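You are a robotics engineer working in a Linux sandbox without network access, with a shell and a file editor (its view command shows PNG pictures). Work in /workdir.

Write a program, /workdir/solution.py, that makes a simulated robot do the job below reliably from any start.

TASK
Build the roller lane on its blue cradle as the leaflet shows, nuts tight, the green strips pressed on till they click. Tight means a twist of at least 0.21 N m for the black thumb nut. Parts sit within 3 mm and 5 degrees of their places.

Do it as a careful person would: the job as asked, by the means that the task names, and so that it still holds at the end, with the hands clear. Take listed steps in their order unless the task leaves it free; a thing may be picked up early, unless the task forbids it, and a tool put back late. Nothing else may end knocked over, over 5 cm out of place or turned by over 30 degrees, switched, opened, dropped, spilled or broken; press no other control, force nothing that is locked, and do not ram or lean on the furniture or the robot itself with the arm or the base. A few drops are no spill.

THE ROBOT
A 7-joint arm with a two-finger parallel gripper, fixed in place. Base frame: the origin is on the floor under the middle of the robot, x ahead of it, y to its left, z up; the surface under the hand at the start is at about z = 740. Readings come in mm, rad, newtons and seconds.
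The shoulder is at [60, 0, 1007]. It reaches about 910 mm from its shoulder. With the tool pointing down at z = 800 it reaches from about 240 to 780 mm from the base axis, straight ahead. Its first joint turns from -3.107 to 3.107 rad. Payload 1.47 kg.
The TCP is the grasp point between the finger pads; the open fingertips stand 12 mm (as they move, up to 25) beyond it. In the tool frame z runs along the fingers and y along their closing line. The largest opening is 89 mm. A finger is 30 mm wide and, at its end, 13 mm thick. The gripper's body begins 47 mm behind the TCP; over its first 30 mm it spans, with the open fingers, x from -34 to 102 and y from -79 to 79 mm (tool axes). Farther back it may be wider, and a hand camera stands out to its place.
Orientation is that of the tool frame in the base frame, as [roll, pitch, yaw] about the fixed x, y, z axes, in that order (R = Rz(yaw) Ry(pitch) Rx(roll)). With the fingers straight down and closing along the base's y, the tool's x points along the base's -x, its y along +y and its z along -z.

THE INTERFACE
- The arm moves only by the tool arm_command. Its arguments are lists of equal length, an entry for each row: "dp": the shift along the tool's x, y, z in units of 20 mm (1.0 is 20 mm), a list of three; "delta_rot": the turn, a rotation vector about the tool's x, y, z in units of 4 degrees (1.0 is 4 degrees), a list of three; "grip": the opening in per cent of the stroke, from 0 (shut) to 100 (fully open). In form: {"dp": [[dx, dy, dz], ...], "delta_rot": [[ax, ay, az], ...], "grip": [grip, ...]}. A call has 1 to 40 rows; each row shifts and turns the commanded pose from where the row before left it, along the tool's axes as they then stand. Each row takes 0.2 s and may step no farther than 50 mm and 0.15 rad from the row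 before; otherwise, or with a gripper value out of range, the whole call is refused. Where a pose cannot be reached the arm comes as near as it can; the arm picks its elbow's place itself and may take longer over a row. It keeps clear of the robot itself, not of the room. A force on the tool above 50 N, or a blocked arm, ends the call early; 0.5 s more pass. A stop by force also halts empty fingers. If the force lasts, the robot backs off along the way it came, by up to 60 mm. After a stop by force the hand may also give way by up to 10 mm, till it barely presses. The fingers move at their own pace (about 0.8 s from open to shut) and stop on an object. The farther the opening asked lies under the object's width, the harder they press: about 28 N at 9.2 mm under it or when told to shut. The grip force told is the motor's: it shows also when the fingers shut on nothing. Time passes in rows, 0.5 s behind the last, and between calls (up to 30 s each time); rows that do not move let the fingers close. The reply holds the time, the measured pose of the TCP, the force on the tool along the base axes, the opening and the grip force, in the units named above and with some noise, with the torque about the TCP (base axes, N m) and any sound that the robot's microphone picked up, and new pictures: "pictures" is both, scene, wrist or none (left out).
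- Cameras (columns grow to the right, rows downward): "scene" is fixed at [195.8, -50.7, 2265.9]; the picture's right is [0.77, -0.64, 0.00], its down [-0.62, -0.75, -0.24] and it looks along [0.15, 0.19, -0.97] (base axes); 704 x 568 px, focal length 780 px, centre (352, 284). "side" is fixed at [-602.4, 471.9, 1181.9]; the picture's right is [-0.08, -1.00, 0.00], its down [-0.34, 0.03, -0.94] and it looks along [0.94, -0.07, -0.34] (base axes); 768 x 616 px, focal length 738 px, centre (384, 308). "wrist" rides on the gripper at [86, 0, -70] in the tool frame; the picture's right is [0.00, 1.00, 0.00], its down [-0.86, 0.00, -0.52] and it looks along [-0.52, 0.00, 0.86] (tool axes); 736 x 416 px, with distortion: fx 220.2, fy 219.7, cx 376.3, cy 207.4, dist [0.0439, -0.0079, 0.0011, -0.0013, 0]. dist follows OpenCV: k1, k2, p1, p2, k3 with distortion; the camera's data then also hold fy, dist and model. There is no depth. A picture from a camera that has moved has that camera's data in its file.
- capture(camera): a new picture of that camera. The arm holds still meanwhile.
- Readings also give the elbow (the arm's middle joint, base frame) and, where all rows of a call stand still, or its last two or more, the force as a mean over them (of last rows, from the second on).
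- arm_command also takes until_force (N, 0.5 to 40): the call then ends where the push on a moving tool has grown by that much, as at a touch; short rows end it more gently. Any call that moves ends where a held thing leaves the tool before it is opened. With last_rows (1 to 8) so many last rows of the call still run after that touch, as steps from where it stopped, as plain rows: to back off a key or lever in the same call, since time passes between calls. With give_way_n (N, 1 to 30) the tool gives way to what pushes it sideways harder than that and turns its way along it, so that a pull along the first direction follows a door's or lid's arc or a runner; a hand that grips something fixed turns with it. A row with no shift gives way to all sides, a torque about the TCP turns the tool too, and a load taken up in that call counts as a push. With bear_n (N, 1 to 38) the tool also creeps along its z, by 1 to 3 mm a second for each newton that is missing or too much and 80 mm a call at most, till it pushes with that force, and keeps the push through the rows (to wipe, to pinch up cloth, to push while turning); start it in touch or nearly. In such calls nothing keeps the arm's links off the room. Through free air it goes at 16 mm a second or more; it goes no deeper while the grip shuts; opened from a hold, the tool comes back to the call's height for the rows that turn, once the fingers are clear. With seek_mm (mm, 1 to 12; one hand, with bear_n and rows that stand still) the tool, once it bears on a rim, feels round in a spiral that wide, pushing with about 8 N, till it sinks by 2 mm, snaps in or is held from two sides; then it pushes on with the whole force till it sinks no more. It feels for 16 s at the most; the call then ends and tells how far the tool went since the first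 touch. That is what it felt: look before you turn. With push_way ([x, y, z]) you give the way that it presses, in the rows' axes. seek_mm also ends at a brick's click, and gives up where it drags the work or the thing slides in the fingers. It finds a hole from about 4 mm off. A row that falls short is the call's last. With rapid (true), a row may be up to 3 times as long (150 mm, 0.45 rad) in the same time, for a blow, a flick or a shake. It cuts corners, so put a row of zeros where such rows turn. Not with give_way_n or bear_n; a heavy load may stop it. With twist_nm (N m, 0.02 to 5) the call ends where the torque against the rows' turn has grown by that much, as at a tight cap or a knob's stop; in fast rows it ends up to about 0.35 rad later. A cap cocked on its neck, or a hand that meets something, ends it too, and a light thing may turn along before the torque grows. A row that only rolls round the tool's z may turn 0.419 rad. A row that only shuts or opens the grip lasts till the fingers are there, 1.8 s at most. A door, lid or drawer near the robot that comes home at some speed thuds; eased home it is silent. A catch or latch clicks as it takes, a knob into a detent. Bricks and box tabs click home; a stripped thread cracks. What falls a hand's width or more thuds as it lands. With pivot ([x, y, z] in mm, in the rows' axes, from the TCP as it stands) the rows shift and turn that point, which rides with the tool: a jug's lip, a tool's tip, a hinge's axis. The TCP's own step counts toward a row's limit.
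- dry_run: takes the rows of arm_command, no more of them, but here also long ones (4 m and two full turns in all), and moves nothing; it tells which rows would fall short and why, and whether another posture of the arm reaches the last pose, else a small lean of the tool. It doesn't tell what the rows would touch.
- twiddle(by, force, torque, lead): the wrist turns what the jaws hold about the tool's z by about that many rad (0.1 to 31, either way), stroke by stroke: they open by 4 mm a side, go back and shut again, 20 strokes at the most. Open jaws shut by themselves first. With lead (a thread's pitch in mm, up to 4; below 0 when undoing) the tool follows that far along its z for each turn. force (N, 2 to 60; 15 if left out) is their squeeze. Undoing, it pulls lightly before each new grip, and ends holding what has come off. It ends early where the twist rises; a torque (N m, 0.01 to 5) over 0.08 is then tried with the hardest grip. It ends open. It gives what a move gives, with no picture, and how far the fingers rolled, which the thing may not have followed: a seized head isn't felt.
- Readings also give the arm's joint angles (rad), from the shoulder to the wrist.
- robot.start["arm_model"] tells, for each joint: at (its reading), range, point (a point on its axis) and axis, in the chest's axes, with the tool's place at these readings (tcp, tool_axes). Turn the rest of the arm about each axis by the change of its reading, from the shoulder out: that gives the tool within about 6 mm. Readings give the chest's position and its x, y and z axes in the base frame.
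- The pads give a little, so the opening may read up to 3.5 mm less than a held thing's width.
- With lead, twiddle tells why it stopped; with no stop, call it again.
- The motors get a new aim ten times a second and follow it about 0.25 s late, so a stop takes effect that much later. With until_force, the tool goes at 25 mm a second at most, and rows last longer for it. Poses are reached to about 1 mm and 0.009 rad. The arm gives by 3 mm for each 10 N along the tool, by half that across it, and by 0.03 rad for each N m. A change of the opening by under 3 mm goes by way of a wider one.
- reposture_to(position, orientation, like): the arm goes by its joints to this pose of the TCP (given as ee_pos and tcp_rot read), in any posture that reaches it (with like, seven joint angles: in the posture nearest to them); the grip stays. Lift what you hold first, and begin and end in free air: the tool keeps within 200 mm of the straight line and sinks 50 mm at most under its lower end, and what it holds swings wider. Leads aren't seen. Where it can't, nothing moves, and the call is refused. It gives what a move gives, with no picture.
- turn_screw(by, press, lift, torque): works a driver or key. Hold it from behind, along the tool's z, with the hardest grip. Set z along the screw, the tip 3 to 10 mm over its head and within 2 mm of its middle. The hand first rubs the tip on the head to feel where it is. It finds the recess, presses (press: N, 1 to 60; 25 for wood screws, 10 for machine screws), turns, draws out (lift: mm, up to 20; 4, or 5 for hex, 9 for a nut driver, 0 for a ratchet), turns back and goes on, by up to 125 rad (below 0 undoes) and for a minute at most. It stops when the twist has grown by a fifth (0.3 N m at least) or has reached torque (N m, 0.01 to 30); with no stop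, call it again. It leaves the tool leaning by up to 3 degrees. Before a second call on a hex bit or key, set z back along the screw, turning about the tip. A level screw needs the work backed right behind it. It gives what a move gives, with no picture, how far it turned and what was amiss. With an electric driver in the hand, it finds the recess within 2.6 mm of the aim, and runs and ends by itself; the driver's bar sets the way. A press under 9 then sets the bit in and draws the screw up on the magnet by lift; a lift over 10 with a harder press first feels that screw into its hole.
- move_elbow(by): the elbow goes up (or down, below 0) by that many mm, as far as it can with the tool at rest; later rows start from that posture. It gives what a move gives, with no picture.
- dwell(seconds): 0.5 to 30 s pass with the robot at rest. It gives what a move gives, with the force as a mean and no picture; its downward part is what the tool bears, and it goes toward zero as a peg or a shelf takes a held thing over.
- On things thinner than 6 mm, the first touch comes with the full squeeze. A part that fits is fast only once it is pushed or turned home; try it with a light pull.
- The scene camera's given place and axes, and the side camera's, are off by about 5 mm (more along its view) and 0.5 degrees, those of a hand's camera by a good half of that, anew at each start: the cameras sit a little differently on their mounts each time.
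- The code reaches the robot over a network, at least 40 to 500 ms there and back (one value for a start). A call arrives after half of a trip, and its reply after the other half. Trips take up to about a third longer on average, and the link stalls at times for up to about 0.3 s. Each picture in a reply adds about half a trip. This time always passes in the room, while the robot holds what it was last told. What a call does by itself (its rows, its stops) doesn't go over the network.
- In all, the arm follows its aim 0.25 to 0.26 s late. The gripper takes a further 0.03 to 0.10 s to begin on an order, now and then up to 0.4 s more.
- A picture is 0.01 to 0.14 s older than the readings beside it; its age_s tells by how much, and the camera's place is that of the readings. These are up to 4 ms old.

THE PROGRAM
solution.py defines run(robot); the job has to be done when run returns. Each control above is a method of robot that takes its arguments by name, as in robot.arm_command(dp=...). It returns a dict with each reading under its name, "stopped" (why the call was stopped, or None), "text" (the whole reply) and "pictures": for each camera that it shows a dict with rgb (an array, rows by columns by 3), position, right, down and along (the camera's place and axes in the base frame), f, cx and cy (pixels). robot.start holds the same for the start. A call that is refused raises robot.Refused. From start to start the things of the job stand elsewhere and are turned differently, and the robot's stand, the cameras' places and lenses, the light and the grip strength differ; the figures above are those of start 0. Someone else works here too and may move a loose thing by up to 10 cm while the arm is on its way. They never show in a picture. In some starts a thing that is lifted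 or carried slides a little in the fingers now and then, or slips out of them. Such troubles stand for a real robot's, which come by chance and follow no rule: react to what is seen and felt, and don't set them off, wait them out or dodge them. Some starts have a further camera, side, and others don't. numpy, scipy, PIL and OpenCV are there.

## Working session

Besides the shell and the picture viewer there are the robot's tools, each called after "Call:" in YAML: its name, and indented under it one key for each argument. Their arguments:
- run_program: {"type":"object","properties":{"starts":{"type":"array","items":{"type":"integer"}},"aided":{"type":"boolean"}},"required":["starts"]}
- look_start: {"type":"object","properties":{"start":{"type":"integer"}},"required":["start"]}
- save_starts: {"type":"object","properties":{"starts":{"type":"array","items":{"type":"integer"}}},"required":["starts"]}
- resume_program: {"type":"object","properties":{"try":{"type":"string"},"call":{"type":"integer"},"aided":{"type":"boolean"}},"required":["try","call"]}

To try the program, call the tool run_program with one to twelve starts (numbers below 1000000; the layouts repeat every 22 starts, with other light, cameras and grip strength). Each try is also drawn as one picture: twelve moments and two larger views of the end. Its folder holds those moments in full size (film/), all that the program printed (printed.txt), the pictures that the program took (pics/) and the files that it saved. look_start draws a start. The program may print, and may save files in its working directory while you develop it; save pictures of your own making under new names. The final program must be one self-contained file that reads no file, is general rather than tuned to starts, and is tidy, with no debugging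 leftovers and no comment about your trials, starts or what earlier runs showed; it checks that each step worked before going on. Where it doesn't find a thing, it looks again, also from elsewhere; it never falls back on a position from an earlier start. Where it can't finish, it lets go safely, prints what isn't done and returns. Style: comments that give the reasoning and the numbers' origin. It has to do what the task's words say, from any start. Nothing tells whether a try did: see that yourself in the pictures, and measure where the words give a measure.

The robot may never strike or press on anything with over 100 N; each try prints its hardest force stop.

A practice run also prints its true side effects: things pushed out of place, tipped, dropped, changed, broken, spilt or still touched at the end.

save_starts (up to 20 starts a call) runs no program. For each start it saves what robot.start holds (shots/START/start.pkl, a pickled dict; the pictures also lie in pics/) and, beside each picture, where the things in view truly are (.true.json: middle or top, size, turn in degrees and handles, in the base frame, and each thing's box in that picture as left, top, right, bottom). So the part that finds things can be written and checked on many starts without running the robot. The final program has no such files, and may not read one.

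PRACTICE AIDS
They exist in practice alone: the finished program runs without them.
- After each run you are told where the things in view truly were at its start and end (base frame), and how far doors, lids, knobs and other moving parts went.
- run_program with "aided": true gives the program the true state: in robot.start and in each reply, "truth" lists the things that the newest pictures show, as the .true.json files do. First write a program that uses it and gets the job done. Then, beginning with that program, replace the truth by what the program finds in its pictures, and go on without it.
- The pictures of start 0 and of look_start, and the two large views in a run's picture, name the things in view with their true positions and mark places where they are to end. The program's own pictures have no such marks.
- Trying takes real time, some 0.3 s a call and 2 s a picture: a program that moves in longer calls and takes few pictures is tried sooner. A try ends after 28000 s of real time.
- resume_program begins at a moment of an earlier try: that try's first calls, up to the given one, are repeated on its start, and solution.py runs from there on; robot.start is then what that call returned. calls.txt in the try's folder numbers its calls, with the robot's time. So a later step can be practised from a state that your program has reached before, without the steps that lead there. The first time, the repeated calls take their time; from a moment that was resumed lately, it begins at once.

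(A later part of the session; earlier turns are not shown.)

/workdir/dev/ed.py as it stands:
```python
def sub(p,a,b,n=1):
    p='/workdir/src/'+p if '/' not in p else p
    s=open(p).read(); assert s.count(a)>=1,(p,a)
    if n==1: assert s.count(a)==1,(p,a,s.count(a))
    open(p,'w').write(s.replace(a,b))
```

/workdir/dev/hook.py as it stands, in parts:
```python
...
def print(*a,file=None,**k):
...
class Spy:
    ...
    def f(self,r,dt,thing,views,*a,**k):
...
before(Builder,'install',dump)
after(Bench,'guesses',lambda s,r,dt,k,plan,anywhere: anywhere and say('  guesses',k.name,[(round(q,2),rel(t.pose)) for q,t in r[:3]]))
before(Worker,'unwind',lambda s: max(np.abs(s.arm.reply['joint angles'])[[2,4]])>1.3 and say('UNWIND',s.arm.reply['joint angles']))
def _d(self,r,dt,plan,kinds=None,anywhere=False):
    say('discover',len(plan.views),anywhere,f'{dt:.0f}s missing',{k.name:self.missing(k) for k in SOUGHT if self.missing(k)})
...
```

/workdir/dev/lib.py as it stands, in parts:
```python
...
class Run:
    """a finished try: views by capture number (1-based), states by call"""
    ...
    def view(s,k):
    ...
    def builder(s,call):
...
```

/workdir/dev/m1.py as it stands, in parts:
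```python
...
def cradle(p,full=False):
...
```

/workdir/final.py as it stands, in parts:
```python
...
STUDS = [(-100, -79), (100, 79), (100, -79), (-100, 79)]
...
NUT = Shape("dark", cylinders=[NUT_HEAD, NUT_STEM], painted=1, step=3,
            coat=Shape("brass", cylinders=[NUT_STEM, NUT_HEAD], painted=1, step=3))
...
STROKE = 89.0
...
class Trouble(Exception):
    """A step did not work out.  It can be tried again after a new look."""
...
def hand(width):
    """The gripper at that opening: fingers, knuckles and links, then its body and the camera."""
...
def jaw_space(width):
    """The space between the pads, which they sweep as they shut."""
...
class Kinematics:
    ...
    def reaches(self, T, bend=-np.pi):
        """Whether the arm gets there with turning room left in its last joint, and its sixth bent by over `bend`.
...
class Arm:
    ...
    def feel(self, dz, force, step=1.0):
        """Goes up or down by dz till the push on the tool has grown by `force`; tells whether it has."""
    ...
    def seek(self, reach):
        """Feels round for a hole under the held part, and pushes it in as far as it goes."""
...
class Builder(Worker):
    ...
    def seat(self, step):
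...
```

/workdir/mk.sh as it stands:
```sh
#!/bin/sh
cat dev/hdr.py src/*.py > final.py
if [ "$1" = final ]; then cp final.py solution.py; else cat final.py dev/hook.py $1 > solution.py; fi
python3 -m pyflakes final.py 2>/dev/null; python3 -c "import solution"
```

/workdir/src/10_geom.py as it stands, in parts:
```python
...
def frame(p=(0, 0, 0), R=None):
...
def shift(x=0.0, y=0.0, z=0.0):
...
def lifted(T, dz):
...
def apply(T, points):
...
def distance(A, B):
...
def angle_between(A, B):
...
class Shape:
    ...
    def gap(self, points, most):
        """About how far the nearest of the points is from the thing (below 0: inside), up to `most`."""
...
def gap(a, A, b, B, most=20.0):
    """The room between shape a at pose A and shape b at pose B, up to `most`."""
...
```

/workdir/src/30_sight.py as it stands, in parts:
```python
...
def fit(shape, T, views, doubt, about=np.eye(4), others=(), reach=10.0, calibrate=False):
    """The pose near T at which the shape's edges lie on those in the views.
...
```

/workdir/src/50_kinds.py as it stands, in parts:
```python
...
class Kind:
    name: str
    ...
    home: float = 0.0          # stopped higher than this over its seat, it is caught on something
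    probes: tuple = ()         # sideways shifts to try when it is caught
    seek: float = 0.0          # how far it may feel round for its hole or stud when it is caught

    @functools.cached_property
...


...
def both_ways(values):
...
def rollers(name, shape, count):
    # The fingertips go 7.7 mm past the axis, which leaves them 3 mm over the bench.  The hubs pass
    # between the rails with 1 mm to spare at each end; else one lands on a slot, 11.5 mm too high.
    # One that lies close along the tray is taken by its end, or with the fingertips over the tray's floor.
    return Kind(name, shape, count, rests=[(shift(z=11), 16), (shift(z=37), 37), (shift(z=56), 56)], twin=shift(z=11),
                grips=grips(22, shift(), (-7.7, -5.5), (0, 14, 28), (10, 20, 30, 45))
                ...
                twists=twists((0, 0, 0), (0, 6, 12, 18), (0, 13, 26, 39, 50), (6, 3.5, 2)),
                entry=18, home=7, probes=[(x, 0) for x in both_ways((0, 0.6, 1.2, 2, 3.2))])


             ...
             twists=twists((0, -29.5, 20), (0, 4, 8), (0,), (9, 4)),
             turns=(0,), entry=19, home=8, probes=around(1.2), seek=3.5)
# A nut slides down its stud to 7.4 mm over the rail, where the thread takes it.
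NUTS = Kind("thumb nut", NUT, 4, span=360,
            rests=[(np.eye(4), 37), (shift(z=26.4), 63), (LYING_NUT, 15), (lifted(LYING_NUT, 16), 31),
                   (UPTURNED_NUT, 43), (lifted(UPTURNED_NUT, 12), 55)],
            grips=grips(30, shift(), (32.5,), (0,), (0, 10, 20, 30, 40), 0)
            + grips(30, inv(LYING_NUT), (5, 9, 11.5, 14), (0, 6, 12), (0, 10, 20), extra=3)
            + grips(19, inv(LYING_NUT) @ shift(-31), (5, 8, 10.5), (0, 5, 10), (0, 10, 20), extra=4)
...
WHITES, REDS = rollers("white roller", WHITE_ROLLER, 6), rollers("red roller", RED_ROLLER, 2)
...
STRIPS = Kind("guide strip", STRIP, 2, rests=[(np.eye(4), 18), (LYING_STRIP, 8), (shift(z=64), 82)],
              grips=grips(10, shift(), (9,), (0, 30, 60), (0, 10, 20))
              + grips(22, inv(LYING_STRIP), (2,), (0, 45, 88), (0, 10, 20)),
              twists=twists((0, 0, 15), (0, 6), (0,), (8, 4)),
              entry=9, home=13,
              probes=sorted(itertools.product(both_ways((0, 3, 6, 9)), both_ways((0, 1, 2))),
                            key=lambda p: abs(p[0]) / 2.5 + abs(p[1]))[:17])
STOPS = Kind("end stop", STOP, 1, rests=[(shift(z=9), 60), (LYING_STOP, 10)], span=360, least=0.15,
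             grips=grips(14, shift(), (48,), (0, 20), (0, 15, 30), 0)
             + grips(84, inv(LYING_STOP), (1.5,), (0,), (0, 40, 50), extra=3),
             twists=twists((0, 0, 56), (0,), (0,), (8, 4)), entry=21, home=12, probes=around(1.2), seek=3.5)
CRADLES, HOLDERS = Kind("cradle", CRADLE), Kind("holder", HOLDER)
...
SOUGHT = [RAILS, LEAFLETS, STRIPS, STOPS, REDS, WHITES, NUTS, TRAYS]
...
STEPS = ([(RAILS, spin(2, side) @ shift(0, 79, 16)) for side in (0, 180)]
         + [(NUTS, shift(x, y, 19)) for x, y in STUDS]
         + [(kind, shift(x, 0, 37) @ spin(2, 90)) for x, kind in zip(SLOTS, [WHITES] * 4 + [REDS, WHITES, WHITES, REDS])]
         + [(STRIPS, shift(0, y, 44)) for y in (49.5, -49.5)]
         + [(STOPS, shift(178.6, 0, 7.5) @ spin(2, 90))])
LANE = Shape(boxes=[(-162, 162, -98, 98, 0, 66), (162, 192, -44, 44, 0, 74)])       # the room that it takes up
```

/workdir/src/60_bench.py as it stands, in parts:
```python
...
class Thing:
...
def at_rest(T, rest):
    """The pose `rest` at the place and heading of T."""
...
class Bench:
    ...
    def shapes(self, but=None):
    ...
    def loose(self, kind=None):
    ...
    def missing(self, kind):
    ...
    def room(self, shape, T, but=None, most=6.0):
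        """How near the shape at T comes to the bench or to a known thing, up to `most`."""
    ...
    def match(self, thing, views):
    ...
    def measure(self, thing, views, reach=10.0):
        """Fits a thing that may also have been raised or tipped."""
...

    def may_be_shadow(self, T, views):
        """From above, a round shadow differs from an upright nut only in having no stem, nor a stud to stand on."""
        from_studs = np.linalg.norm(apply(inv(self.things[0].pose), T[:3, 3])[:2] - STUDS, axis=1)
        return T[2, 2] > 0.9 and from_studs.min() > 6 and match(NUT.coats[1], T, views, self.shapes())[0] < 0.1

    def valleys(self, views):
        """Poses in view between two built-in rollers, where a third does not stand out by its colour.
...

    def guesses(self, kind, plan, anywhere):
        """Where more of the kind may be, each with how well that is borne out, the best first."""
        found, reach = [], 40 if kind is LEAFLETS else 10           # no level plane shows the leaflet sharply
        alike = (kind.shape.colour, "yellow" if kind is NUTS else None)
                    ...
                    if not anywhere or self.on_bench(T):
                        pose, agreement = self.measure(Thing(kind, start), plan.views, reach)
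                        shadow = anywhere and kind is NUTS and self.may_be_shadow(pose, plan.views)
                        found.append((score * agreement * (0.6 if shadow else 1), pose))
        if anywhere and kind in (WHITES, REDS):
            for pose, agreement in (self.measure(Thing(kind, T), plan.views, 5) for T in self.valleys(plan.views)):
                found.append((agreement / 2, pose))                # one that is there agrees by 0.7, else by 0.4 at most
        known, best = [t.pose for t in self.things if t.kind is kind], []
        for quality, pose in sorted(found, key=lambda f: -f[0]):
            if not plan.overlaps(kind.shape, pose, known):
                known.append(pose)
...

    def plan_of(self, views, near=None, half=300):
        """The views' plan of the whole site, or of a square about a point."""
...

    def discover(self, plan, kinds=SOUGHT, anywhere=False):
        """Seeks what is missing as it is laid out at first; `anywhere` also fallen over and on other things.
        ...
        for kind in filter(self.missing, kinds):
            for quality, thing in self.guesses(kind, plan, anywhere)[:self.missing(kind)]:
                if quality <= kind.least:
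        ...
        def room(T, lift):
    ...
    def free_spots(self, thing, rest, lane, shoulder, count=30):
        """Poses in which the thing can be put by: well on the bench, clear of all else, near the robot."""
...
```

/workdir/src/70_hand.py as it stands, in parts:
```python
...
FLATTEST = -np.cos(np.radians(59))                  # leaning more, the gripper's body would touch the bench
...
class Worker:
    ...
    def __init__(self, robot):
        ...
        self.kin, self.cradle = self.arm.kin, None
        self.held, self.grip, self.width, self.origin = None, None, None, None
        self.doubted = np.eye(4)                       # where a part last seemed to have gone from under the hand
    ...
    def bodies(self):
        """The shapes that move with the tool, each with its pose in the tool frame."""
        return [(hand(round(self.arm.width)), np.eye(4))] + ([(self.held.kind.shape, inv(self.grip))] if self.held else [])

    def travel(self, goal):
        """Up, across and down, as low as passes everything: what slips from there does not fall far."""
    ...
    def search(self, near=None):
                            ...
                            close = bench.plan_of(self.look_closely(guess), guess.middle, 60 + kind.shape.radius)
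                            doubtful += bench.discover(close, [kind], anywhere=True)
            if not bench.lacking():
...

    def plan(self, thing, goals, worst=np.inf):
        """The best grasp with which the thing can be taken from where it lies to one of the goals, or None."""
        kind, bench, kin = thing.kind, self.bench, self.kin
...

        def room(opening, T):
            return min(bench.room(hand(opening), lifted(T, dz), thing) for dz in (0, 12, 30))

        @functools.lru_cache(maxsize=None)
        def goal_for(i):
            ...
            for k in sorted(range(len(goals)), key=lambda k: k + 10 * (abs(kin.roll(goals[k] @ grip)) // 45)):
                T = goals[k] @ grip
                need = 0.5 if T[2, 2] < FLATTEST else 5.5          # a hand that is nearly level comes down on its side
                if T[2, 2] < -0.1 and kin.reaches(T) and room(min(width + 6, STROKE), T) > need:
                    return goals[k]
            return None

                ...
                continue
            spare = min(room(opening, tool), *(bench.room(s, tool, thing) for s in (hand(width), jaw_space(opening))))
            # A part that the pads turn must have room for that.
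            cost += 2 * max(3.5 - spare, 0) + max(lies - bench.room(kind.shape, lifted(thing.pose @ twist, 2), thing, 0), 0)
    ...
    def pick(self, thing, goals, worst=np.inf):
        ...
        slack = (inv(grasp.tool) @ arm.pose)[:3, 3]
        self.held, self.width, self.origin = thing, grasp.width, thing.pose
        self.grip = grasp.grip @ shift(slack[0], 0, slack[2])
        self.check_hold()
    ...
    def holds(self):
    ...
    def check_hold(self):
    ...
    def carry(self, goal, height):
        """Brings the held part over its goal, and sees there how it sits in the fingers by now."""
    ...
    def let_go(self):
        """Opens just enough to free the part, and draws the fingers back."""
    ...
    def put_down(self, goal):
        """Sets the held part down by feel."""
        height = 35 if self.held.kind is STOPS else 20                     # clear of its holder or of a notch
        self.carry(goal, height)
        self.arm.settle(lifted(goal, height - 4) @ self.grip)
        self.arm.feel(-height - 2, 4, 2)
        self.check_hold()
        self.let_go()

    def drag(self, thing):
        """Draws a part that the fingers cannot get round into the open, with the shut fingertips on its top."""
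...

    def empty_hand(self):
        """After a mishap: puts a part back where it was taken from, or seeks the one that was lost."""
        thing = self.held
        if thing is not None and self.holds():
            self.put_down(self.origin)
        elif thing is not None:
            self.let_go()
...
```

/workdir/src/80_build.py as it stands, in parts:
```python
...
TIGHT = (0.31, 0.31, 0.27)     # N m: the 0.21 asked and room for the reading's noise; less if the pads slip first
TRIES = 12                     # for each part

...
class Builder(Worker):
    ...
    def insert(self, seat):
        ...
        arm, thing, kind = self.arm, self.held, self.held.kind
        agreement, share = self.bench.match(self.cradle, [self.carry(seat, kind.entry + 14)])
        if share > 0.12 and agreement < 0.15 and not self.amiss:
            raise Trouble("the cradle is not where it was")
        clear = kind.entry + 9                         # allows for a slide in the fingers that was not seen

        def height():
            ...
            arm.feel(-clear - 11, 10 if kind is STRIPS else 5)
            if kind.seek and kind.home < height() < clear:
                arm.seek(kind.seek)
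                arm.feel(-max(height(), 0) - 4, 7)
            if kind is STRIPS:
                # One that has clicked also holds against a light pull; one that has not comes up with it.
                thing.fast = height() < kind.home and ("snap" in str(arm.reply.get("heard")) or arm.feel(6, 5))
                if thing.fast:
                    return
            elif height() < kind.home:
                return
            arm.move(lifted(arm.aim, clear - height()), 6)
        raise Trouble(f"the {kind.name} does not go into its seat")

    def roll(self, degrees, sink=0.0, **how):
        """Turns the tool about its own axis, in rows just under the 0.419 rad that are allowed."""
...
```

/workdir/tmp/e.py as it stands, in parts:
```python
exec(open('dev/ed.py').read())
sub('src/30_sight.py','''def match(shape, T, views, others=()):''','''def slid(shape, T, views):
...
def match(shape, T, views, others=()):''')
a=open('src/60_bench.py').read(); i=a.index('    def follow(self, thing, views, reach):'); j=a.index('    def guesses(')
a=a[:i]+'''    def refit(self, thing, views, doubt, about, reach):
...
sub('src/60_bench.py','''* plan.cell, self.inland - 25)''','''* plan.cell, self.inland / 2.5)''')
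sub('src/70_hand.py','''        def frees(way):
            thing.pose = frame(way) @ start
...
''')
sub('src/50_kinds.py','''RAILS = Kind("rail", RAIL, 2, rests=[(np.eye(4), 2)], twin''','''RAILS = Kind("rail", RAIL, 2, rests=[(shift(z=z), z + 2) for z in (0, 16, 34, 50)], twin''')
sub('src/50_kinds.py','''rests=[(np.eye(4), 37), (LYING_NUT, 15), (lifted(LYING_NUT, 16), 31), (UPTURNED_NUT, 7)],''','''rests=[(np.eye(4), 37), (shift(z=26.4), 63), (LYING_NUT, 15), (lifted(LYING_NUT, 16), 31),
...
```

```bash
cd /workdir && ls runs | tail -12; d=$(ls -d runs/027*238); grep -n "CHAOS" $d/log.txt; awk '/CHAOS guide/{f=1} f' $d/log.txt | cut -c1-230 | grep -v "^ *[0-9]* #[0-9]* p[0-9]*   \(measure\|follow\) [0-9] \(white\|red\|cradle\|tray\)" | head -70
```

```text
026_start236
026_start237
027_start238
027_start239
027_start240
027_start241
027_start242
027_start243
027_start244
027_start245
028_start241
029_start241
32:110 #49 p16 ######## CHAOS white roller [-60.4 -21.2  59.9] y89.0 p0.0 r8.5
127:520 #303 p88 ######## CHAOS thumb nut [-102.   -81.9   65.2] y-89.9 p-0.2 r0.0
185:1043 #558 p124 ######## CHAOS thumb nut [485.5 -15.3  80. ] y-150.1 p-0.1 r-0.0
314:1597 #934 p214 ######## CHAOS red roller [-245.9   -8.1   92.1] y90.1 p0.6 r-0.1
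351:1718 #1016 p241 ######## CHAOS guide strip [-0.7 42.4 94.3] y179.9 p-0.3 r0.0
1718 #1016 p241 ######## CHAOS guide strip [-0.7 42.4 94.3] y179.9 p-0.3 r0.0
Part 15 (guide strip): a move ended early (chaos guide strip).
1722 #1019 p241 SEARCH [485.6  27.7 886.3]
1730 #1026 p244 discover 3 False 0s missing {'guide strip': 1}
1730 #1026 p244   guesses guide strip [(np.float64(0.51), '[69.  53.7 44.7] y156.7 p-15.2 r31.4')]
1744 #1032 p247   guesses guide strip [(np.float64(0.29), '[69.  60.4 26.1] y156.7 p-15.2 r-14.1'), (np.float64(0.11), '[50.7 33.6  5. ] y147.2 p0.0 r90.0')]
1744 #1032 p247 discover 3 True 6s missing {}
       guide strip [69.  60.4 26.1] y156.7 p-15.2 r-14.1
1755 #1038 p250 ==== STEP 15 guide strip
1759 #1042 p252 UNWIND [-1.611, 0.405, 2.101, 2.484, -0.442, 0.92, 0.527]
1773 #1052 p256 PICK guide strip [69.  60.4 26.1] y156.7 p-15.2 r-14.1
1786 #1060 p259   measure 3 guide strip [69.6 60.5 26.6] y156.7 p-15.2 r-15.1 m0.60 moved 0.8  err[  6.6   5.8 -14.1] yaw -0.4 tilt 37 
1786 #1060 p259   plan guide strip None 0.1s
1786 #1060 p259 PICK guide strip [69.6 60.5 26.6] y156.7 p-15.2 r-15.1
1794 #1068 p262   measure 3 guide strip [73.5 58.8 27.3] y156.7 p-15.1 r-14.9 m0.60 moved 4.3  err[  2.3   5.9 -14.5] yaw -0.4 tilt 37 
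1794 #1068 p262   plan guide strip [-68.5  -2.4  37.5] dir [0.34, 0.1, -0.93] 26 cost 7.8 roll -82 0.3s
1799 #1071 p263   follow 1 guide strip [81.2 55.4 30.4] y156.7 p-15.1 r-14.9 m0.38 moved 9.0  err[ -6.7   5.7 -13.8] yaw -0.4 tilt 37 
1799 #1071 p263 SEARCH [499.6 -42.  777.3]
1808 #1078 p266 discover 3 False 0s missing {'guide strip': 1}
1808 #1078 p266   guesses guide strip [(np.float64(0.37), '[69.4 53.2 44.5] y156.7 p-15.2 r31.5'), (np.float64(0.15), '[355.1 199.   64. ] y87.1 p-0.0 r-0.0'), (np.float64(0.08), '[49.  33.2  5.2] y146.9 p0.0 r90.0')]
1822 #1084 p269   guesses guide strip [(np.float64(0.3), '[69.9 59.7 26.9] y156.7 p-15.1 r-13.7'), (np.float64(0.11), '[48.7 34.8  5. ] y147.4 p0.0 r90.0')]
1822 #1084 p269 discover 3 True 6s missing {}
       guide strip [69.9 59.7 26.9] y156.7 p-15.1 r-13.7
Part 15 (guide strip): the guide strip was not under the hand.
1834 #1090 p272 ==== STEP 15 guide strip
1846 #1102 p278 PICK guide strip [69.9 59.7 26.9] y156.7 p-15.1 r-13.7
1859 #1110 p281   measure 3 guide strip [74.1 58.6 28. ] y156.7 p-15.2 r-14.8 m0.61 moved 4.4  err[  1.5   5.7 -14.1] yaw -0.4 tilt 37 
1859 #1110 p281   plan guide strip None 0.1s
1859 #1110 p281 PICK guide strip [74.1 58.6 28. ] y156.7 p-15.2 r-14.8
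1868 #1118 p284   measure 3 guide strip [78.7 56.5 29.5] y156.7 p-15.1 r-14.6 m0.61 moved 5.2  err[ -3.7   5.6 -14. ] yaw -0.4 tilt 37 
1868 #1118 p284   plan guide strip [-68.5  -0.   37.6] dir [0.34, -0.0, -0.94] 26 cost 7.1 roll -84 0.4s
1873 #1121 p285   follow 1 guide strip [78.8 56.4 31.6] y156.7 p-15.1 r-14.6 m0.35 moved 2.1  err[ -4.4   5.2 -12.1] yaw -0.5 tilt 37 
1873 #1121 p285 SEARCH [497.4 -47.2 779.5]
1883 #1128 p288 discover 3 False 0s missing {'guide strip': 1}
1883 #1128 p288   guesses guide strip [(np.float64(0.38), '[69.2 53.4 44.5] y156.8 p-15.2 r31.3'), (np.float64(0.07), '[343.1 114.   73.6] y87.3 p0.1 r-4.3'), (np.float64(0.07), '[51.2 35.8 18.1] y147.9 p-4.7 r85.3')]
1897 #1134 p291   guesses guide strip [(np.float64(0.29), '[64.4 62.7 25.4] y156.7 p-15.1 r-15.2'), (np.float64(0.12), '[51.9 36.7  5. ] y148.9 p0.0 r90.0')]
1897 #1134 p291 discover 3 True 6s missing {}
       guide strip [64.4 62.7 25.4] y156.7 p-15.1 r-15.2
Part 15 (guide strip): the guide strip was not under the hand.
1908 #1140 p294 SEARCH None
1926 #1153 p300 discover 6 False 0s missing {}
1926 #1153 p300 ==== STEP 15 guide strip
1939 #1165 p306 PICK guide strip [64.4 62.7 25.4] y156.7 p-15.1 r-15.2
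1949 #1170 p308 UNWIND [-1.262, -0.185, 1.332, 2.238, 0.216, 0.958, 0.016]
1957 #1175 p309   measure 3 guide strip [70.  60.6 26.9] y156.7 p-15.1 r-15.7 m0.59 moved 6.2  err[  6.2   5.8 -14. ] yaw -0.4 tilt 37 
1957 #1175 p309   plan guide strip None 0.1s
1957 #1175 p309 PICK guide strip [70.  60.6 26.9] y156.7 p-15.1 r-15.7
1966 #1183 p312   measure 3 guide strip [73.5 58.6 27.3] y156.7 p-15.0 r-14.9 m0.61 moved 4.1  err[  2.2   6.1 -14.5] yaw -0.5 tilt 37 
1966 #1183 p312   plan guide strip [-68.5  -2.4  37.5] dir [0.34, 0.1, -0.93] 26 cost 7.8 roll -82 0.3s
1971 #1186 p313   follow 1 guide strip [80.5 56.1 27.3] y156.7 p-15.0 r-14.9 m0.45 moved 7.5  err[ -5.    6.1 -16.5] yaw -0.5 tilt 37 
1971 #1186 p313 SEARCH [499.4 -42.  777.3]
1980 #1193 p316 discover 3 False 0s missing {'guide strip': 1}
1980 #1193 p316   guesses guide strip [(np.float64(0.39), '[69.5 53.6 44.7] y156.7 p-15.2 r31.5'), (np.float64(0.15), '[356.3 199.2  64. ] y87.0 p-0.0 r-0.0'), (np.float64(0.08), '[49.9 34.2  5.2] y147.1 p0.0 r90.0')]
1994 #1199 p319   guesses guide strip [(np.float64(0.25), '[74.8 60.4 46. ] y155.8 p-9.7 r-11.0'), (np.float64(0.17), '[68.5 47.  21. ] y153.3 p-7.3 r9.6')]
1994 #1199 p319 discover 3 True 5s missing {'guide strip': 1}
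2005 #1205 p322   guesses guide strip [(np.float64(0.33), '[403.1 192.   61.5] y87.1 p-0.0 r-13.1')]
2005 #1205 p322 discover 3 True 3s missing {}
       guide strip [403.1 192.   61.5] y87.1 p-0.0 r-13.1
Part 15 (guide strip): the guide strip was not under the hand.
2016 #1211 p325 ==== STEP 15 guide strip
2027 #1223 p331 PICK guide strip [403.1 192.   61.5] y87.1 p-0.0 r-13.1
2040 #1231 p334   measure 3 guide strip [427.4 191.9  10. ] y87.1 p0.0 r-24.0 m0.70 moved 57.0  err[30.6 -3.5  8.2] yaw -0.0 tilt 0 
2040 #1231 p334   plan guide strip None 0.8s
2040 #1231 p334 PICK guide strip [427.4 191.9  10. ] y87.1 p0.0 r-24.0
2049 #1239 p337   measure 3 guide strip [423.7 161.   -0.8] y87.3 p0.1 r-4.5 m1.00 moved 32.9  err[-0.4 -1.3 -1. ] yaw 0.1 tilt 0 
2049 #1239 p337   plan guide strip None 1.0s
2049 #1239 p337 PICK guide strip [423.7 161.   -0.8] y87.3 p0.1 r-4.5
2057 #1247 p340   measure 3 guide strip [423.  162.1  -0. ] y87.1 p0.1 r0.0 m0.99 moved 1.5  err[ 0.5 -1.4 -0.1] yaw -0.1 tilt 0 
2057 #1247 p340   plan guide strip None 0.0s
2057 #1247 p340 DRAG guide strip [423.  162.1  -0. ] y87.1 p0.1 r0.0
```

```bash
cd /workdir && cp -r src bak/src_h1 && cat > tmp/e1.py <<'EOF'
exec(open('dev/ed.py').read())
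# A
sub('50_kinds.py','''    # The fingertips go 7.7 mm past the axis, which leaves them 3 mm over the bench.  The hubs pass
    # between the rails with 1 mm to spare at each end; else one lands on a slot, 11.5 mm too high.
    # One that lies close along the tray is taken by its end, or with the fingertips over the tray's floor.
''','''    # The fingertips go 7.7 mm past the axis, which leaves them 3 mm over the bench.  One that lies
    # close along the tray is taken by its end, or with the fingertips over the tray's floor.
    # The axle has 0.5 mm of play in its slots and the hubs 1 mm between the rails; if it misses either,
    # it stops 8 mm or more too high.  Only along the pads can it be off by more than seeking makes up for.
''')
sub('50_kinds.py','''entry=18, home=7, probes=[(x, 0) for x in both_ways((0, 0.6, 1.2, 2, 3.2))])''',
 '''entry=18, home=7, probes=[(x, 0) for x in both_ways((0, 2, 4, 7, 10))], seek=3.5)''')
# B
sub('50_kinds.py','''    probes: tuple = ()         # sideways''','''    sag: float = 0.0           # how far it can slide down between the pads unseen, beyond the 9 mm allowed for any
    probes: tuple = ()         # sideways''')
sub('50_kinds.py','''turns=(0,), entry=19, home=8, probes''','''turns=(0,), entry=19, home=8, sag=17, probes''')
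sub('50_kinds.py','''entry=9, home=13,\n''','''entry=9, home=13, sag=4,\n''')
sub('70_hand.py','''        """The shapes that move with the tool, each with its pose in the tool frame."""
        return [(hand(round(self.arm.width)), np.eye(4))] + ([(self.held.kind.shape, inv(self.grip))] if self.held else [])
''','''        """The shapes that move with the tool, each with its pose in the tool frame."""
        load = [(self.held.kind.shape, shift(z=self.held.kind.sag) @ inv(self.grip))] if self.held else []
        return [(hand(round(self.arm.width)), np.eye(4))] + load
''')
sub('80_build.py','''        agreement, share = self.bench.match(self.cradle, [self.carry(seat, kind.entry + 14)])
        if share > 0.12 and agreement < 0.15 and not self.amiss:
            raise Trouble("the cradle is not where it was")
        clear = kind.entry + 9                         # allows for a slide in the fingers that was not seen
''','''        clear = kind.entry + 9 + kind.sag              # allows for a slide in the fingers that was not seen
        agreement, share = self.bench.match(self.cradle, [self.carry(seat, clear + 5)])
        if share > 0.12 and agreement < 0.15 and not self.amiss:
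            raise Trouble("the cradle is not where it was")
''')
sub('80_build.py','''            if kind.seek and kind.home < height() < clear:
                arm.seek(kind.seek)
                arm.feel(-max(height(), 0) - 4, 7)
            if kind is STRIPS:
                # One that has clicked also holds against a light pull; one that has not comes up with it.
                thing.fast = height() < kind.home and ("snap" in str(arm.reply.get("heard")) or arm.feel(6, 5))
                if thing.fast:
                    return
            elif height() < kind.home:
                return
''','''            if kind is STRIPS:
                # One that has clicked also holds against a light pull; one that has not comes up with it.
                thing.fast = "snap" in str(arm.reply.get("heard")) or height() < kind.home and arm.feel(6, 5)
            elif kind.home < height() < kind.entry + 9:
                arm.seek(SEEK)
                arm.feel(-max(height(), 0) - 4, 7)
            if thing.fast if kind is STRIPS else height() < kind.home:
                return
            if height() >= kind.entry + 9:
                raise Trouble(f"the {kind.name} has slid in the fingers, or something lies in its seat")
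''')
sub('80_build.py','''TRIES = 12 ''','''SEEK = 3.5                     # how far a part that is caught feels round: twice the error of the pictures
TRIES = 12 ''')
sub('50_kinds.py',''', seek=3.5)''',''')''',n=0)
sub('50_kinds.py','''    seek: float = 0.0          # how far it may feel round for its hole or stud when it is caught\n''','')
# C
sub('70_hand.py','''        height = 35 if self.held.kind is STOPS else 20                     # clear of its holder or of a notch
''','''        kind = self.held.kind
        height = (35 if kind is STOPS else 20) + kind.sag                  # clear of its holder or of a notch
''')
sub('70_hand.py','''self.held, self.grip, self.width, self.origin = None, None, None, None''','''self.held, self.grip, self.width, self.havens = None, None, None, None''')
sub('70_hand.py','''        self.held, self.width, self.origin = thing, grasp.width, thing.pose
''','''        self.held, self.width, self.havens = thing, grasp.width, self.havens_for(thing, thing.pose)
''')
sub('70_hand.py','''        def room(opening, T):
            return min(bench.room(hand(opening), lifted(T, dz), thing) for dz in (0, 12, 30))

''','')
sub('70_hand.py','''                T = goals[k] @ grip
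                need = 0.5 if T[2, 2] < FLATTEST else 5.5          # a hand that is nearly level comes down on its side
                if T[2, 2] < -0.1 and kin.reaches(T) and room(min(width + 6, STROKE), T) > need:
                    return goals[k]
''','''                if self.can_let_go(thing, width, goals[k] @ grip):
                    return goals[k]
''')
sub('70_hand.py','''            spare = min(room(opening, tool), *(bench.room(s, tool, thing) for s in (hand(width), jaw_space(opening))))
''','''            spare = min(self.hand_room(thing, opening, tool),
                        *(bench.room(shape, tool, thing) for shape in (hand(width), jaw_space(opening))))
''')
sub('70_hand.py','''    def plan(self, thing, goals, worst=np.inf):
''','''    def hand_room(self, thing, opening, T):
        """The room that the hand has at T, and on the last of its way there, from all but that thing."""
        return min(self.bench.room(hand(opening), lifted(T, dz), thing) for dz in (0, 12, 30))

    def can_let_go(self, thing, width, T):
        need = 0.5 if T[2, 2] < FLATTEST else 5.5      # a hand that is nearly level comes down on its side
        return T[2, 2] < -0.1 and self.kin.reaches(T) and self.hand_room(thing, min(width + 6, STROKE), T) > need

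    def plan(self, thing, goals, worst=np.inf):
''')
sub('70_hand.py','''    def empty_hand(self):
        """After a mishap: puts a part back where it was taken from, or seeks the one that was lost."""
        thing = self.held
        if thing is not None and self.holds():
            self.put_down(self.origin)
''','''    def havens_for(self, thing, origin):
        """Yields, without end, poses in which the held part can be laid down again; each is tried once in turn.

        Where it came from is the best, unless that was on the lane, where it had only fallen."""
        kind = thing.kind
        rest = min((rest for rest, _ in kind.rests), key=lambda T: round(angle_between(at_rest(origin, T), origin)))
        if gap(kind.shape, origin, LANE, self.cradle.pose) > 0:
            yield origin
        while True:
            yield from (T for T in self.bench.free_spots(thing, rest, self.cradle.pose, self.kin.shoulder)
                        if self.can_let_go(thing, self.width, T @ self.grip))
            yield origin

    def empty_hand(self):
        """After a mishap: lays down the part that is still held, or seeks the one that was lost."""
        thing = self.held
        if thing is not None and self.holds():
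            self.put_down(next(self.havens))
''')
sub('80_build.py','self.put_down(self.origin)','self.put_down(next(self.havens))')
# D, E
sub('60_bench.py','''    def guesses(self, kind, plan, anywhere):
        """Where more of the kind may be, each with how well that is borne out, the best first."""
''','''    def can_lie(self, kind, T):
        """Whether the part at T neither floats nor sinks into a known thing, to within the error of its fit.

        Only in its seat or holder does it reach into another shape."""
        seats = [self.things[0].pose @ seat for other, seat in STEPS if other is kind]
        seats += [t.pose for t in self.things if t.kind is HOLDERS and kind is STOPS]
        return -4 < self.room(kind.shape, T, most=8) < 8 or any(distance(T, seat) < 12 for seat in seats)

    def guesses(self, kind, plan, anywhere, hints=()):
        """Where more of the kind may be, each with how well that is borne out, the best first."""
''')
sub('60_bench.py','''                        pose, agreement = self.measure(Thing(kind, start), plan.views, reach)
                        shadow = anywhere and kind is NUTS and self.may_be_shadow(pose, plan.views)
                        found.append((score * agreement * (0.6 if shadow else 1), pose))
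        if anywhere and kind in (WHITES, REDS):
            for pose, agreement in (self.measure(Thing(kind, T), plan.views, 5) for T in self.valleys(plan.views)):
                found.append((agreement / 2, pose))                # one that is there agrees by 0.7, else by 0.4 at most
''','''                        pose, agreement = self.measure(Thing(kind, start), plan.views, reach)
                        found.append((score * agreement, pose))
        if anywhere:
            # These have no score from the plan.  One that is there agrees by 0.7, else by 0.4 at most.
            for T in list(hints) + (self.valleys(plan.views) if kind in (WHITES, REDS) else []):
                pose, agreement = self.measure(Thing(kind, T), plan.views, 5)
                found.append((agreement / 2, pose))
            found = [(quality * self.credit(kind, T, plan.views), T) for quality, T in found]
''')
sub('60_bench.py','''    def may_be_shadow(self, T, views):
        """From above, a round shadow differs from an upright nut only in having no stem, nor a stud to stand on."""
        from_studs = np.linalg.norm(apply(inv(self.things[0].pose), T[:3, 3])[:2] - STUDS, axis=1)
        return T[2, 2] > 0.9 and from_studs.min() > 6 and match(NUT.coats[1], T, views, self.shapes())[0] < 0.1

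''','')
sub('60_bench.py','''    def can_lie(self, kind, T):
        """Whether the part at T neither floats nor sinks into a known thing, to within the error of its fit.

        Only in its seat or holder does it reach into another shape."""
        seats = [self.things[0].pose @ seat for other, seat in STEPS if other is kind]
        seats += [t.pose for t in self.things if t.kind is HOLDERS and kind is STOPS]
        return -4 < self.room(kind.shape, T, most=8) < 8 or any(distance(T, seat) < 12 for seat in seats)
''','''    def credit(self, kind, T, views):
        """How far a guess at a lost part is to be believed, apart from its outline (0 to 1)."""
        seats = [self.things[0].pose @ seat for other, seat in STEPS if other is kind]
        seats += [t.pose for t in self.things if t.kind is HOLDERS and kind is STOPS]
        if any(distance(T, lifted(seat, 4)) < 8 for seat in seats):
            return 1.0
        # Anywhere else it can neither float nor sink into a known thing by more than the error of its fit.
        if not -4 < self.room(kind.shape, T, most=8) < 8:
            return 0.4
        # From above, a round shadow differs from an upright nut only in having no stem.
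        if kind is NUTS and T[2, 2] > 0.9 and match(NUT.coats[1], T, views, self.shapes())[0] < 0.1:
            return 0.6
        return 1.0
''')
sub('60_bench.py','''    def discover(self, plan, kinds=SOUGHT, anywhere=False):''','''    def discover(self, plan, kinds=SOUGHT, anywhere=False, hints=()):''')
sub('60_bench.py','''self.guesses(kind, plan, anywhere)[:self.missing(kind)]''','''self.guesses(kind, plan, anywhere, hints)[:self.missing(kind)]''')
sub('70_hand.py','''bench.discover(close, [kind], anywhere=True)''','''bench.discover(close, [kind], anywhere=True, hints=[guess.pose])''')
sub('dev/hook.py','''lambda s,r,dt,k,plan,anywhere: anywhere''','''lambda s,r,dt,k,plan,anywhere,hints=(): anywhere''')
sub('dev/hook.py','''def _d(self,r,dt,plan,kinds=None,anywhere=False):''','''def _d(self,r,dt,plan,kinds=None,anywhere=False,hints=()):''')
EOF
python3 tmp/e1.py && ./mk.sh && cat dev/n48.py
```

```text
# finder regression: the first three views after each loss of a part
import re,os
exec(open('dev/lib.py').read())
KIND=sys.argv[1:]
for d in sorted(glob.glob(os.environ.get("RUNS","runs/02[367]*"))):
    L=open(d+'/log.txt').read().replace('np.float64','').split('\n'); r=None; seen=set()
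    for i,l in enumerate(L):
        m=re.match(r'\d+ #(\d+) p\d+ ==== STEP',l)
        if m: state=int(m[1])
        m=re.match(r'\d+ #\d+ p\d+ PICK (.*?) \[(.*?)\]',l)
        if m: pick=(m[1],np.array(m[2].split(),float))
        m=re.match(r'\d+ #\d+ p(\d+) SEARCH \[(.*?)\]',l)
        if m and pick[0].split()[-1] in KIND and 'under the hand' not in ' '.join(L[i:i+12]):
            g=next((x for x in L[i:i+8] if 'guesses '+pick[0] in x),None)
            if not g: continue
            p0,p1=int(m[1]),int(re.search(r' p(\d+)',g)[1])
            r=r or Run(d[5:]); w=r.builder(state); b=w.bench; kind=KINDS[pick[0]]
            if not b.loose(kind): continue
            b.things.remove(min(b.loose(kind),key=lambda t:np.linalg.norm((inv(b.site)@t.pose)[:3,3]-pick[1])))
            V=[r.view(k) for k in range(p0+1,p1+1)]
            G=b.guesses(kind,b.plan_of(V,np.array(m[2].split(),float)),True)
            old=re.findall(r"\(\(([\d.]+)\), '\[(.*?)\]",g)
            print(d[-3:],p0,pick[0][:7],'old',[(float(q),np.array(p.split(),float).round().astype(int).tolist()) for q,p in old[:2]],'new',[(round(float(q),2),(inv(b.site)@t.pose)[:3,3].round().astype(int).tolist()) for q,t in G[:2]],flush=True)
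```

```bash
cd /workdir && export OMP_NUM_THREADS=1 OPENBLAS_NUM_THREADS=1 && cat > tmp/e2.py <<'EOF'
exec(open('dev/ed.py').read())
sub('70_hand.py','''        self.arm.feel(-height - 2, 4, 2)
        self.check_hold()
        self.let_go()
''','''        self.arm.feel(-height - 2, 4, 2)
        self.check_hold()
        self.let_go()
        thing.pose = goal                              # an early touch only means that it had slid down
''')
sub('70_hand.py','''        kind = self.held.kind
        height = (35 if kind is STOPS else 20) + kind.sag                  # clear of its holder or of a notch
''','''        thing = self.held
        height = (35 if thing.kind is STOPS else 20) + thing.kind.sag      # clear of its holder or of a notch
''')
EOF
python3 tmp/e2.py && ./mk.sh && (timeout 560 python3 dev/n48.py nut > tmp/n48_nut.txt 2>&1 & timeout 560 python3 dev/n48.py roller strip rail stop > tmp/n48_rest.txt 2>&1; wait); cat tmp/n48_nut.txt tmp/n48_rest.txt | cut -c1-170
```

```text
220 72 thumb n old [(0.68, [97, 162, 0]), (0.34, [22, -123, 0])] new [(0.67, [97, 162, 1]), (0.2, [22, -123, 0])]
221 61 thumb n old [(0.71, [479, 159, 0]), (0.21, [390, -118, 0])] new [(0.71, [479, 159, 0]), (0.13, [390, -117, 0])]
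231 66 thumb n old [(0.65, [218, -72, 9]), (0.0, [-103, -81, 25])] new [(0.68, [218, -72, 9]), (0.07, [-49, -58, 19])]
231 101 thumb n old [(0.42, [64, -2, 12]), (0.09, [-219, -45, 22])] new [(0.44, [63, -2, 12]), (0.08, [-219, -46, 20])]
231 146 thumb n old [(0.52, [76, -2, 16]), (0.17, [68, 4, 21])] new [(0.56, [76, -2, 16]), (0.07, [-218, -50, 18])]
231 176 thumb n old [(0.42, [82, -1, 9]), (0.14, [76, 0, 14])] new [(0.45, [81, -3, 12]), (0.07, [-221, -48, 20])]
231 200 thumb n old [(0.46, [80, -3, 12]), (0.12, [74, 1, 17])] new [(0.49, [80, -3, 12]), (0.09, [63, -4, 40])]
231 224 thumb n old [(0.25, [72, -10, 25]), (0.07, [62, -10, 9])] new [(0.25, [72, -10, 25]), (0.07, [138, -28, 29])]
232 54 thumb n old [(0.62, [220, 126, 9]), (0.15, [-125, -95, 0])] new [(0.62, [220, 126, 9]), (0.21, [59, -97, 26])]
232 67 thumb n old [(0.42, [260, -33, -7]), (0.11, [245, -21, 4])] new [(0.16, [262, -32, -6]), (0.06, [-70, -81, 56])]
232 80 thumb n old [(0.43, [257, -33, -6])] new [(0.18, [257, -33, -7]), (0.01, [414, -130, 20])]
232 130 thumb n old [(0.65, [217, -2, 9])] new [(0.64, [217, -2, 9]), (0.04, [223, -14, 9])]
232 171 thumb n old [(0.65, [216, -2, 9]), (0.09, [217, -12, 9])] new [(0.65, [216, -2, 9]), (0.04, [218, -12, 9])]
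232 243 thumb n old [(0.46, [155, 171, 44]), (0.1, [-33, -128, 0])] new [(0.45, [155, 171, 44]), (0.11, [145, -80, 26])]
233 65 thumb n old [(0.67, [282, 227, 9]), (0.12, [149, 41, 0])] new [(0.72, [282, 227, 9]), (0.11, [177, 67, 26])]
233 77 thumb n old [(0.68, [293, -2, 9]), (0.08, [-4, -156, 0])] new [(0.71, [293, -2, 9]), (0.08, [-6, -156, 0])]
233 107 thumb n old [(0.21, [142, -26, 13]), (0.08, [-124, -55, -4])] new [(0.35, [147, -2, 12]), (0.09, [-125, -56, -4])]
235 37 thumb n old [(0.07, [-12, -36, 9]), (0.07, [-305, -41, 25])] new [(0.32, [-107, -75, 27]), (0.06, [-11, -36, 9])]
235 86 thumb n old [(0.31, [-65, -71, 30]), (0.17, [-54, -76, 26])] new [(0.31, [-65, -71, 30]), (0.25, [-56, -59, 50])]
235 144 thumb n old [(0.14, [-46, -76, 29]), (0.05, [17, -33, 8])] new [(0.33, [-116, -74, 26]), (0.23, [-64, -72, 30])]
238 88 thumb n old [(0.61, [-60, -77, 19]), (0.02, [-264, -48, 26])] new [(0.36, [-60, -77, 19]), (0.0, [132, -147, 6])]
238 124 thumb n old [(0.73, [485, -16, 0]), (0.17, [289, -152, 0])] new [(0.73, [485, -16, 0]), (0.21, [289, -152, 0])]
243 75 thumb n old [(0.39, [102, -78, 27]), (0.13, [-48, -54, 25])] new [(0.38, [102, -78, 27]), (0.05, [-51, -55, 22])]
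243 91 thumb n old [(0.68, [-88, 142, 10]), (0.17, [17, -89, 26])] new [(0.69, [-88, 142, 10]), (0.1, [17, -89, 26])]
245 59 thumb n old [(0.1, [22, -149, 21]), (0.1, [124, 6, 33])] new [(0.55, [128, 14, 52]), (0.09, [125, 10, 40])]
245 163 thumb n old [(0.59, [293, -30, 10]), (0.09, [127, 48, 4])] new [(0.35, [128, 14, 52]), (0.24, [293, -30, 10])]
245 249 thumb n old [(0.61, [270, -55, 10]), (0.14, [123, 22, 40])] new [(0.64, [270, -55, 10]), (0.31, [128, 14, 52])]
220 29 rail old [(0.79, [4, 223, 0]), (0.03, [-102, 18, 0])] new [(0.8, [4, 223, 0]), (0.04, [1, 20, 16])]
220 101 white r old [(0.7, [-226, 68, 37]), (0.29, [-408, 2, 34])] new [(0.69, [-226, 68, 37]), (0.23, [-410, 1, 37])]
221 122 white r old [(0.71, [-318, 104, 33]), (0.51, [-316, 169, 23])] new [(0.28, [-317, 104, 33]), (0.19, [-94, 314, 37])]
221 146 white r old [(0.61, [-312, 174, 22]), (0.17, [-167, 50, 69])] new [(0.61, [-312, 174, 21]), (0.18, [-165, 51, 65])]
221 162 white r old [(0.63, [-311, 173, 21]), (0.19, [-166, 51, 68])] new [(0.62, [-311, 173, 21]), (0.2, [-166, 51, 67])]
221 178 white r old [(0.54, [-307, 170, 23]), (0.19, [-166, 51, 68])] new [(0.21, [-307, 170, 23]), (0.2, [-165, 52, 64])]
221 210 white r old [(0.57, [-307, 171, 22]), (0.18, [-165, 51, 65])] new [(0.23, [-307, 171, 22]), (0.21, [-165, 51, 65])]
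221 242 white r old [(0.59, [-307, 171, 22]), (0.18, [-166, 52, 69])] new [(0.24, [-307, 171, 22]), (0.21, [-164, 51, 64])]
221 294 white r old [(0.56, [-309, 170, 22]), (0.1, [-162, 33, 64])] new [(0.22, [-308, 170, 23]), (0.11, [-162, 32, 64])]
222 125 red rol old [(0.58, [-330, 227, 11])] new [(0.58, [-330, 227, 11]), (0.02, [-336, 215, 67])]
226 85 white r old [(0.52, [-211, 94, 22]), (0.27, [26, 308, 67])] new [(0.52, [-211, 94, 22]), (0.2, [-216, -108, 33])]
226 98 white r old [(0.57, [-211, 94, 22]), (0.31, [49, 308, 56])] new [(0.56, [-211, 94, 22]), (0.12, [49, 308, 56])]
230 16 red rol old [(0.86, [29, 100, 11]), (0.06, [36, 117, 56])] new [(0.87, [29, 100, 11]), (0.03, [37, 117, 55])]
230 47 rail old [(0.72, [1, 228, 0]), (0.04, [181, 323, -1])] new [(0.72, [1, 228, 0]), (0.15, [0, 21, 19])]
230 146 white r old [(0.62, [-247, -28, 21]), (0.32, [-154, 259, 56])] new [(0.62, [-247, -27, 21]), (0.19, [-124, -2, 49])]
230 186 white r old [(0.61, [-283, 135, 21]), (0.26, [38, -3, 57])] new [(0.61, [-283, 135, 21]), (0.15, [-122, -3, 56])]
230 250 end sto old [(0.75, [164, 152, 4])] new [(0.74, [164, 152, 4])]
231 29 rail old [(0.73, [18, 230, 0]), (0.02, [121, 24, 0])] new [(0.76, [19, 231, 0]), (0.14, [-3, 23, 0])]
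234 93 white r old [(0.35, [-57, -2, 37]), (0.07, [-18, 29, 60])] new [(0.37, [-57, -2, 37]), (0.07, [-23, 13, 44])]
234 171 end sto old [(0.49, [182, 0, 9])] new [(0.5, [182, 0, 9])]
235 243 white r old [(0.42, [26, 11, 44]), (0.09, [119, -40, 48])] new [(0.42, [26, 11, 45]), (0.17, [-89, 4, 44])]
235 302 guide s old [(0.95, [114, 114, 5]), (0.18, [136, 135, 66])] new [(0.94, [114, 113, 6]), (0.08, [43, 188, 69])]
236 16 rail old [(0.52, [1, 81, 17])] new [(0.73, [1, 81, 17]), (0.02, [-145, 147, 34])]
236 32 rail old [(0.07, [18, 22, 2]), (0.03, [-32, -10, -10])] new [(0.15, [-13, 33, 59]), (0.03, [38, -42, 16])]
237 64 white r old [(0.53, [-227, -102, 11]), (0.04, [-242, -92, 63])] new [(0.53, [-227, -102, 11]), (0.02, [-242, -92, 63])]
237 117 white r old [(0.81, [-279, 258, 11]), (0.21, [-112, 84, 25])] new [(0.81, [-279, 258, 11]), (0.09, [-111, 84, 25])]
237 157 red rol old [(0.7, [-316, -5, 21]), (0.19, [40, 6, 22])] new [(0.69, [-317, -5, 21]), (0.28, [10, -1, 50])]
237 184 guide s old [(0.42, [2, 49, 45]), (0.18, [-12, 26, 0])] new [(0.42, [2, 49, 45]), (0.11, [25, 64, 0])]
237 211 guide s old [(0.23, [452, -12, 1]), (0.09, [132, 43, 61])] new [(0.45, [443, 115, 1]), (0.16, [441, 82, 7])]
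238 16 white r old [(0.67, [-131, -26, 11])] new [(0.67, [-131, -26, 11])]
238 59 rail old [(0.76, [-15, 160, 0]), (0.06, [132, 127, -2])] new [(0.76, [-15, 160, 0]), (0.02, [130, 130, 32])]
238 214 red rol old [(0.8, [-282, -7, 30]), (0.34, [38, -3, 22])] new [(0.79, [-282, -7, 30]), (0.17, [-7, -8, 51])]
238 241 guide s old [(0.51, [69, 54, 45])] new [(0.51, [69, 54, 45]), (0.04, [62, 34, 5])]
238 358 guide s old [(0.1, [455, 266, 57]), (0.03, [178, 11, 64])] new [(0.04, [455, 267, 57]), (0.03, [178, 11, 64])]
239 16 white r old [(0.63, [183, -26, 38]), (0.29, [-4, 196, 56])] new [(0.63, [183, -26, 38]), (0.22, [11, 201, 48])]
239 93 white r old [(0.52, [-58, -1, 37]), (0.05, [-24, 7, 40])] new [(0.52, [-58, -1, 37]), (0.1, [-116, -1, 47])]
239 109 white r old [(0.7, [-208, 83, 37]), (0.19, [-399, -11, 55])] new [(0.7, [-208, 83, 37]), (0.22, [-420, -21, 33])]
239 130 red rol old [(0.77, [-264, 147, 20]), (0.11, [-291, 4, 67])] new [(0.77, [-264, 147, 21]), (0.04, [-291, 4, 66])]
239 192 guide s old [(0.42, [3, 48, 45]), (0.22, [-12, 26, 0])] new [(0.42, [3, 48, 45]), (0.09, [-12, 26, 0])]
239 219 guide s old [(0.8, [246, 41, -1]), (0.07, [206, 107, 61])] new [(0.81, [246, 41, -1]), (0.15, [-1, 56, 67])]
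240 113 red rol old [(0.69, [-190, 133, 11])] new [(0.69, [-190, 133, 11]), (0.01, [-241, 0, 53])]
240 134 white r old [(0.64, [-348, -10, 22]), (0.18, [-127, -7, 11])] new [(0.64, [-348, -10, 22]), (0.19, [-127, -9, 11])]
240 166 white r old [(0.53, [-167, 2, 11]), (0.48, [98, 2, 37])] new [(0.48, [98, 2, 37]), (0.41, [-167, -1, 11])]
240 226 end sto old [(0.72, [177, -1, 19]), (0.04, [139, 9, 9])] new [(0.72, [177, -1, 19]), (0.01, [140, 6, 7])]
241 16 red rol old [(0.79, [322, 253, 11])] new [(0.79, [322, 253, 11])]
241 81 white r old [(0.58, [-225, 135, 22]), (0.08, [-152, -76, 48])] new [(0.6, [-225, 135, 22]), (0.06, [-150, -68, 37])]
241 119 white r old [(0.42, [75, 7, 44]), (0.05, [112, -56, 60])] new [(0.42, [75, 7, 44]), (0.15, [-117, 7, 56])]
241 147 red rol old [(0.64, [319, 259, 11])] new [(0.62, [319, 259, 11])]
241 175 white r old [(0.38, [-179, 9, 18]), (0.04, [-219, 23, 50])] new [(0.39, [-179, 9, 18]), (0.2, [-42, 2, 58])]
242 16 white r old [(0.81, [-154, -6, 11]), (0.29, [59, 189, 56])] new [(0.81, [-154, -6, 11]), (0.12, [59, 189, 56])]
242 29 white r old [(0.77, [315, -21, 12]), (0.12, [183, 168, 57])] new [(0.77, [315, -21, 12]), (0.11, [184, 165, 60])]
243 38 rail old [(0.76, [-6, 197, 0]), (0.05, [24, 25, -16])] new [(0.76, [-7, 197, 0]), (0.02, [24, 25, -15])]
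243 149 white r old [(0.65, [-352, -21, 29]), (0.46, [-36, 7, 11])] new [(0.65, [-352, -21, 29]), (0.19, [-72, -4, 55])]
243 178 white r old [(0.11, [142, 49, 11]), (0.06, [131, -42, 47])] new [(0.37, [-115, -7, 53]), (0.1, [-83, 2, 47])]
244 16 white r old [(0.78, [282, -56, 12]), (0.34, [94, 223, 56])] new [(0.78, [282, -56, 12]), (0.14, [94, 223, 56])]
244 90 white r old [(0.57, [-271, -10, 22]), (0.09, [-219, -25, 79])] new [(0.57, [-271, -10, 22]), (0.05, [-239, -24, 25])]
244 111 white r old [(0.53, [-98, -4, 37]), (0.1, [-210, 61, 11])] new [(0.52, [-98, -3, 37]), (0.04, [-65, 18, 40])]
244 127 white r old [(0.56, [-58, -3, 37]), (0.1, [-18, -21, 91])] new [(0.55, [-58, -3, 37]), (0.06, [-25, 10, 45])]
244 178 red rol old [(0.04, [2, 20, 61]), (0.0, [48, -7, 11])] new [(0.1, [-4, 21, 65]), (0.0, [48, -7, 11])]
245 30 rail old [(0.48, [42, 102, 25]), (0.05, [-88, -2, 52])] new [(0.49, [42, 102, 25]), (0.07, [284, 83, 16])]
```

```bash
cd /workdir && export OMP_NUM_THREADS=1 OPENBLAS_NUM_THREADS=1 && cat > tmp/e3.py <<'EOF'
exec(open('dev/ed.py').read())
sub('60_bench.py','''        # Anywhere else it can neither float nor sink into a known thing by more than the error of its fit.
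        if not -4 < self.room(kind.shape, T, most=8) < 8:
            return 0.4
''','''        # Anywhere else it can neither float nor sink into the lane by more than the error of its fit.
        sunk = min(gap(kind.shape, T, t.kind.shape, t.pose) for t in self.things if t.fitted) < -4
        if sunk or self.room(kind.shape, T, most=8) >= 8:
            return 0.4
''')
EOF
python3 tmp/e3.py && ./mk.sh && cat > tmp/t1.py <<'EOF'
exec(open('dev/lib.py').read())
r=Run('027_start238'); import re
calls=sorted(int(f.split('_')[-1][:-4]) for f in glob.glob(r.d+'/state_*.pkl'))
w=r.builder(max(c for c in calls if c<1016)); b=w.bench
b.things.remove(min(b.loose(STRIPS),key=lambda t:np.linalg.norm(t.middle-w.seat(14)[:3,3])))
print([ (inv(b.site)@t.pose)[:3,3] for t in b.loose(STRIPS)])
for far,close in (((242,245),(245,248)),((314,317),(317,320))):
    V=[r.view(k) for k in range(*far)]
    G=b.guesses(STRIPS,b.plan_of(V,np.array([485.6,27.7,886.3])),True); g=G[0][1]
    print([(round(q,2),(inv(b.site)@t.pose)[:3,3]) for q,t in G])
    V=[r.view(k) for k in range(*close)]
    G=b.guesses(STRIPS,b.plan_of(V,g.middle,220),True,[g.pose])
    print([(round(q,2),(inv(b.site)@t.pose)[:3,3]) for q,t in G])
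V=[r.view(k) for k in range(320,323)]
G=b.guesses(STRIPS,b.plan_of(V,apply(b.site,(356,199,64)),220),True)
print([(round(q,2),(inv(b.site)@t.pose)[:3,3]) for q,t in G])
EOF
python3 tmp/t1.py
```

```text
[array([424.56, 161.91,  -0.2 ])]
[(np.float64(0.51), array([69.02, 53.67, 44.68])), (np.float64(0.04), array([61.89, 34.15,  4.99]))]
[(np.float64(0.45), array([69.5 , 53.44, 44.09])), (np.float64(0.05), array([54.05, 31.23,  4.99]))]
[(np.float64(0.39), array([69.55, 53.63, 44.74])), (np.float64(0.03), array([48.86, 37.52, 17.16]))]
[(np.float64(0.45), array([68.87, 53.34, 44.52])), (np.float64(0.05), array([54.34, 31.61,  4.99]))]
[(np.float64(0.13), array([402.72, 192.65,  62.57]))]
```

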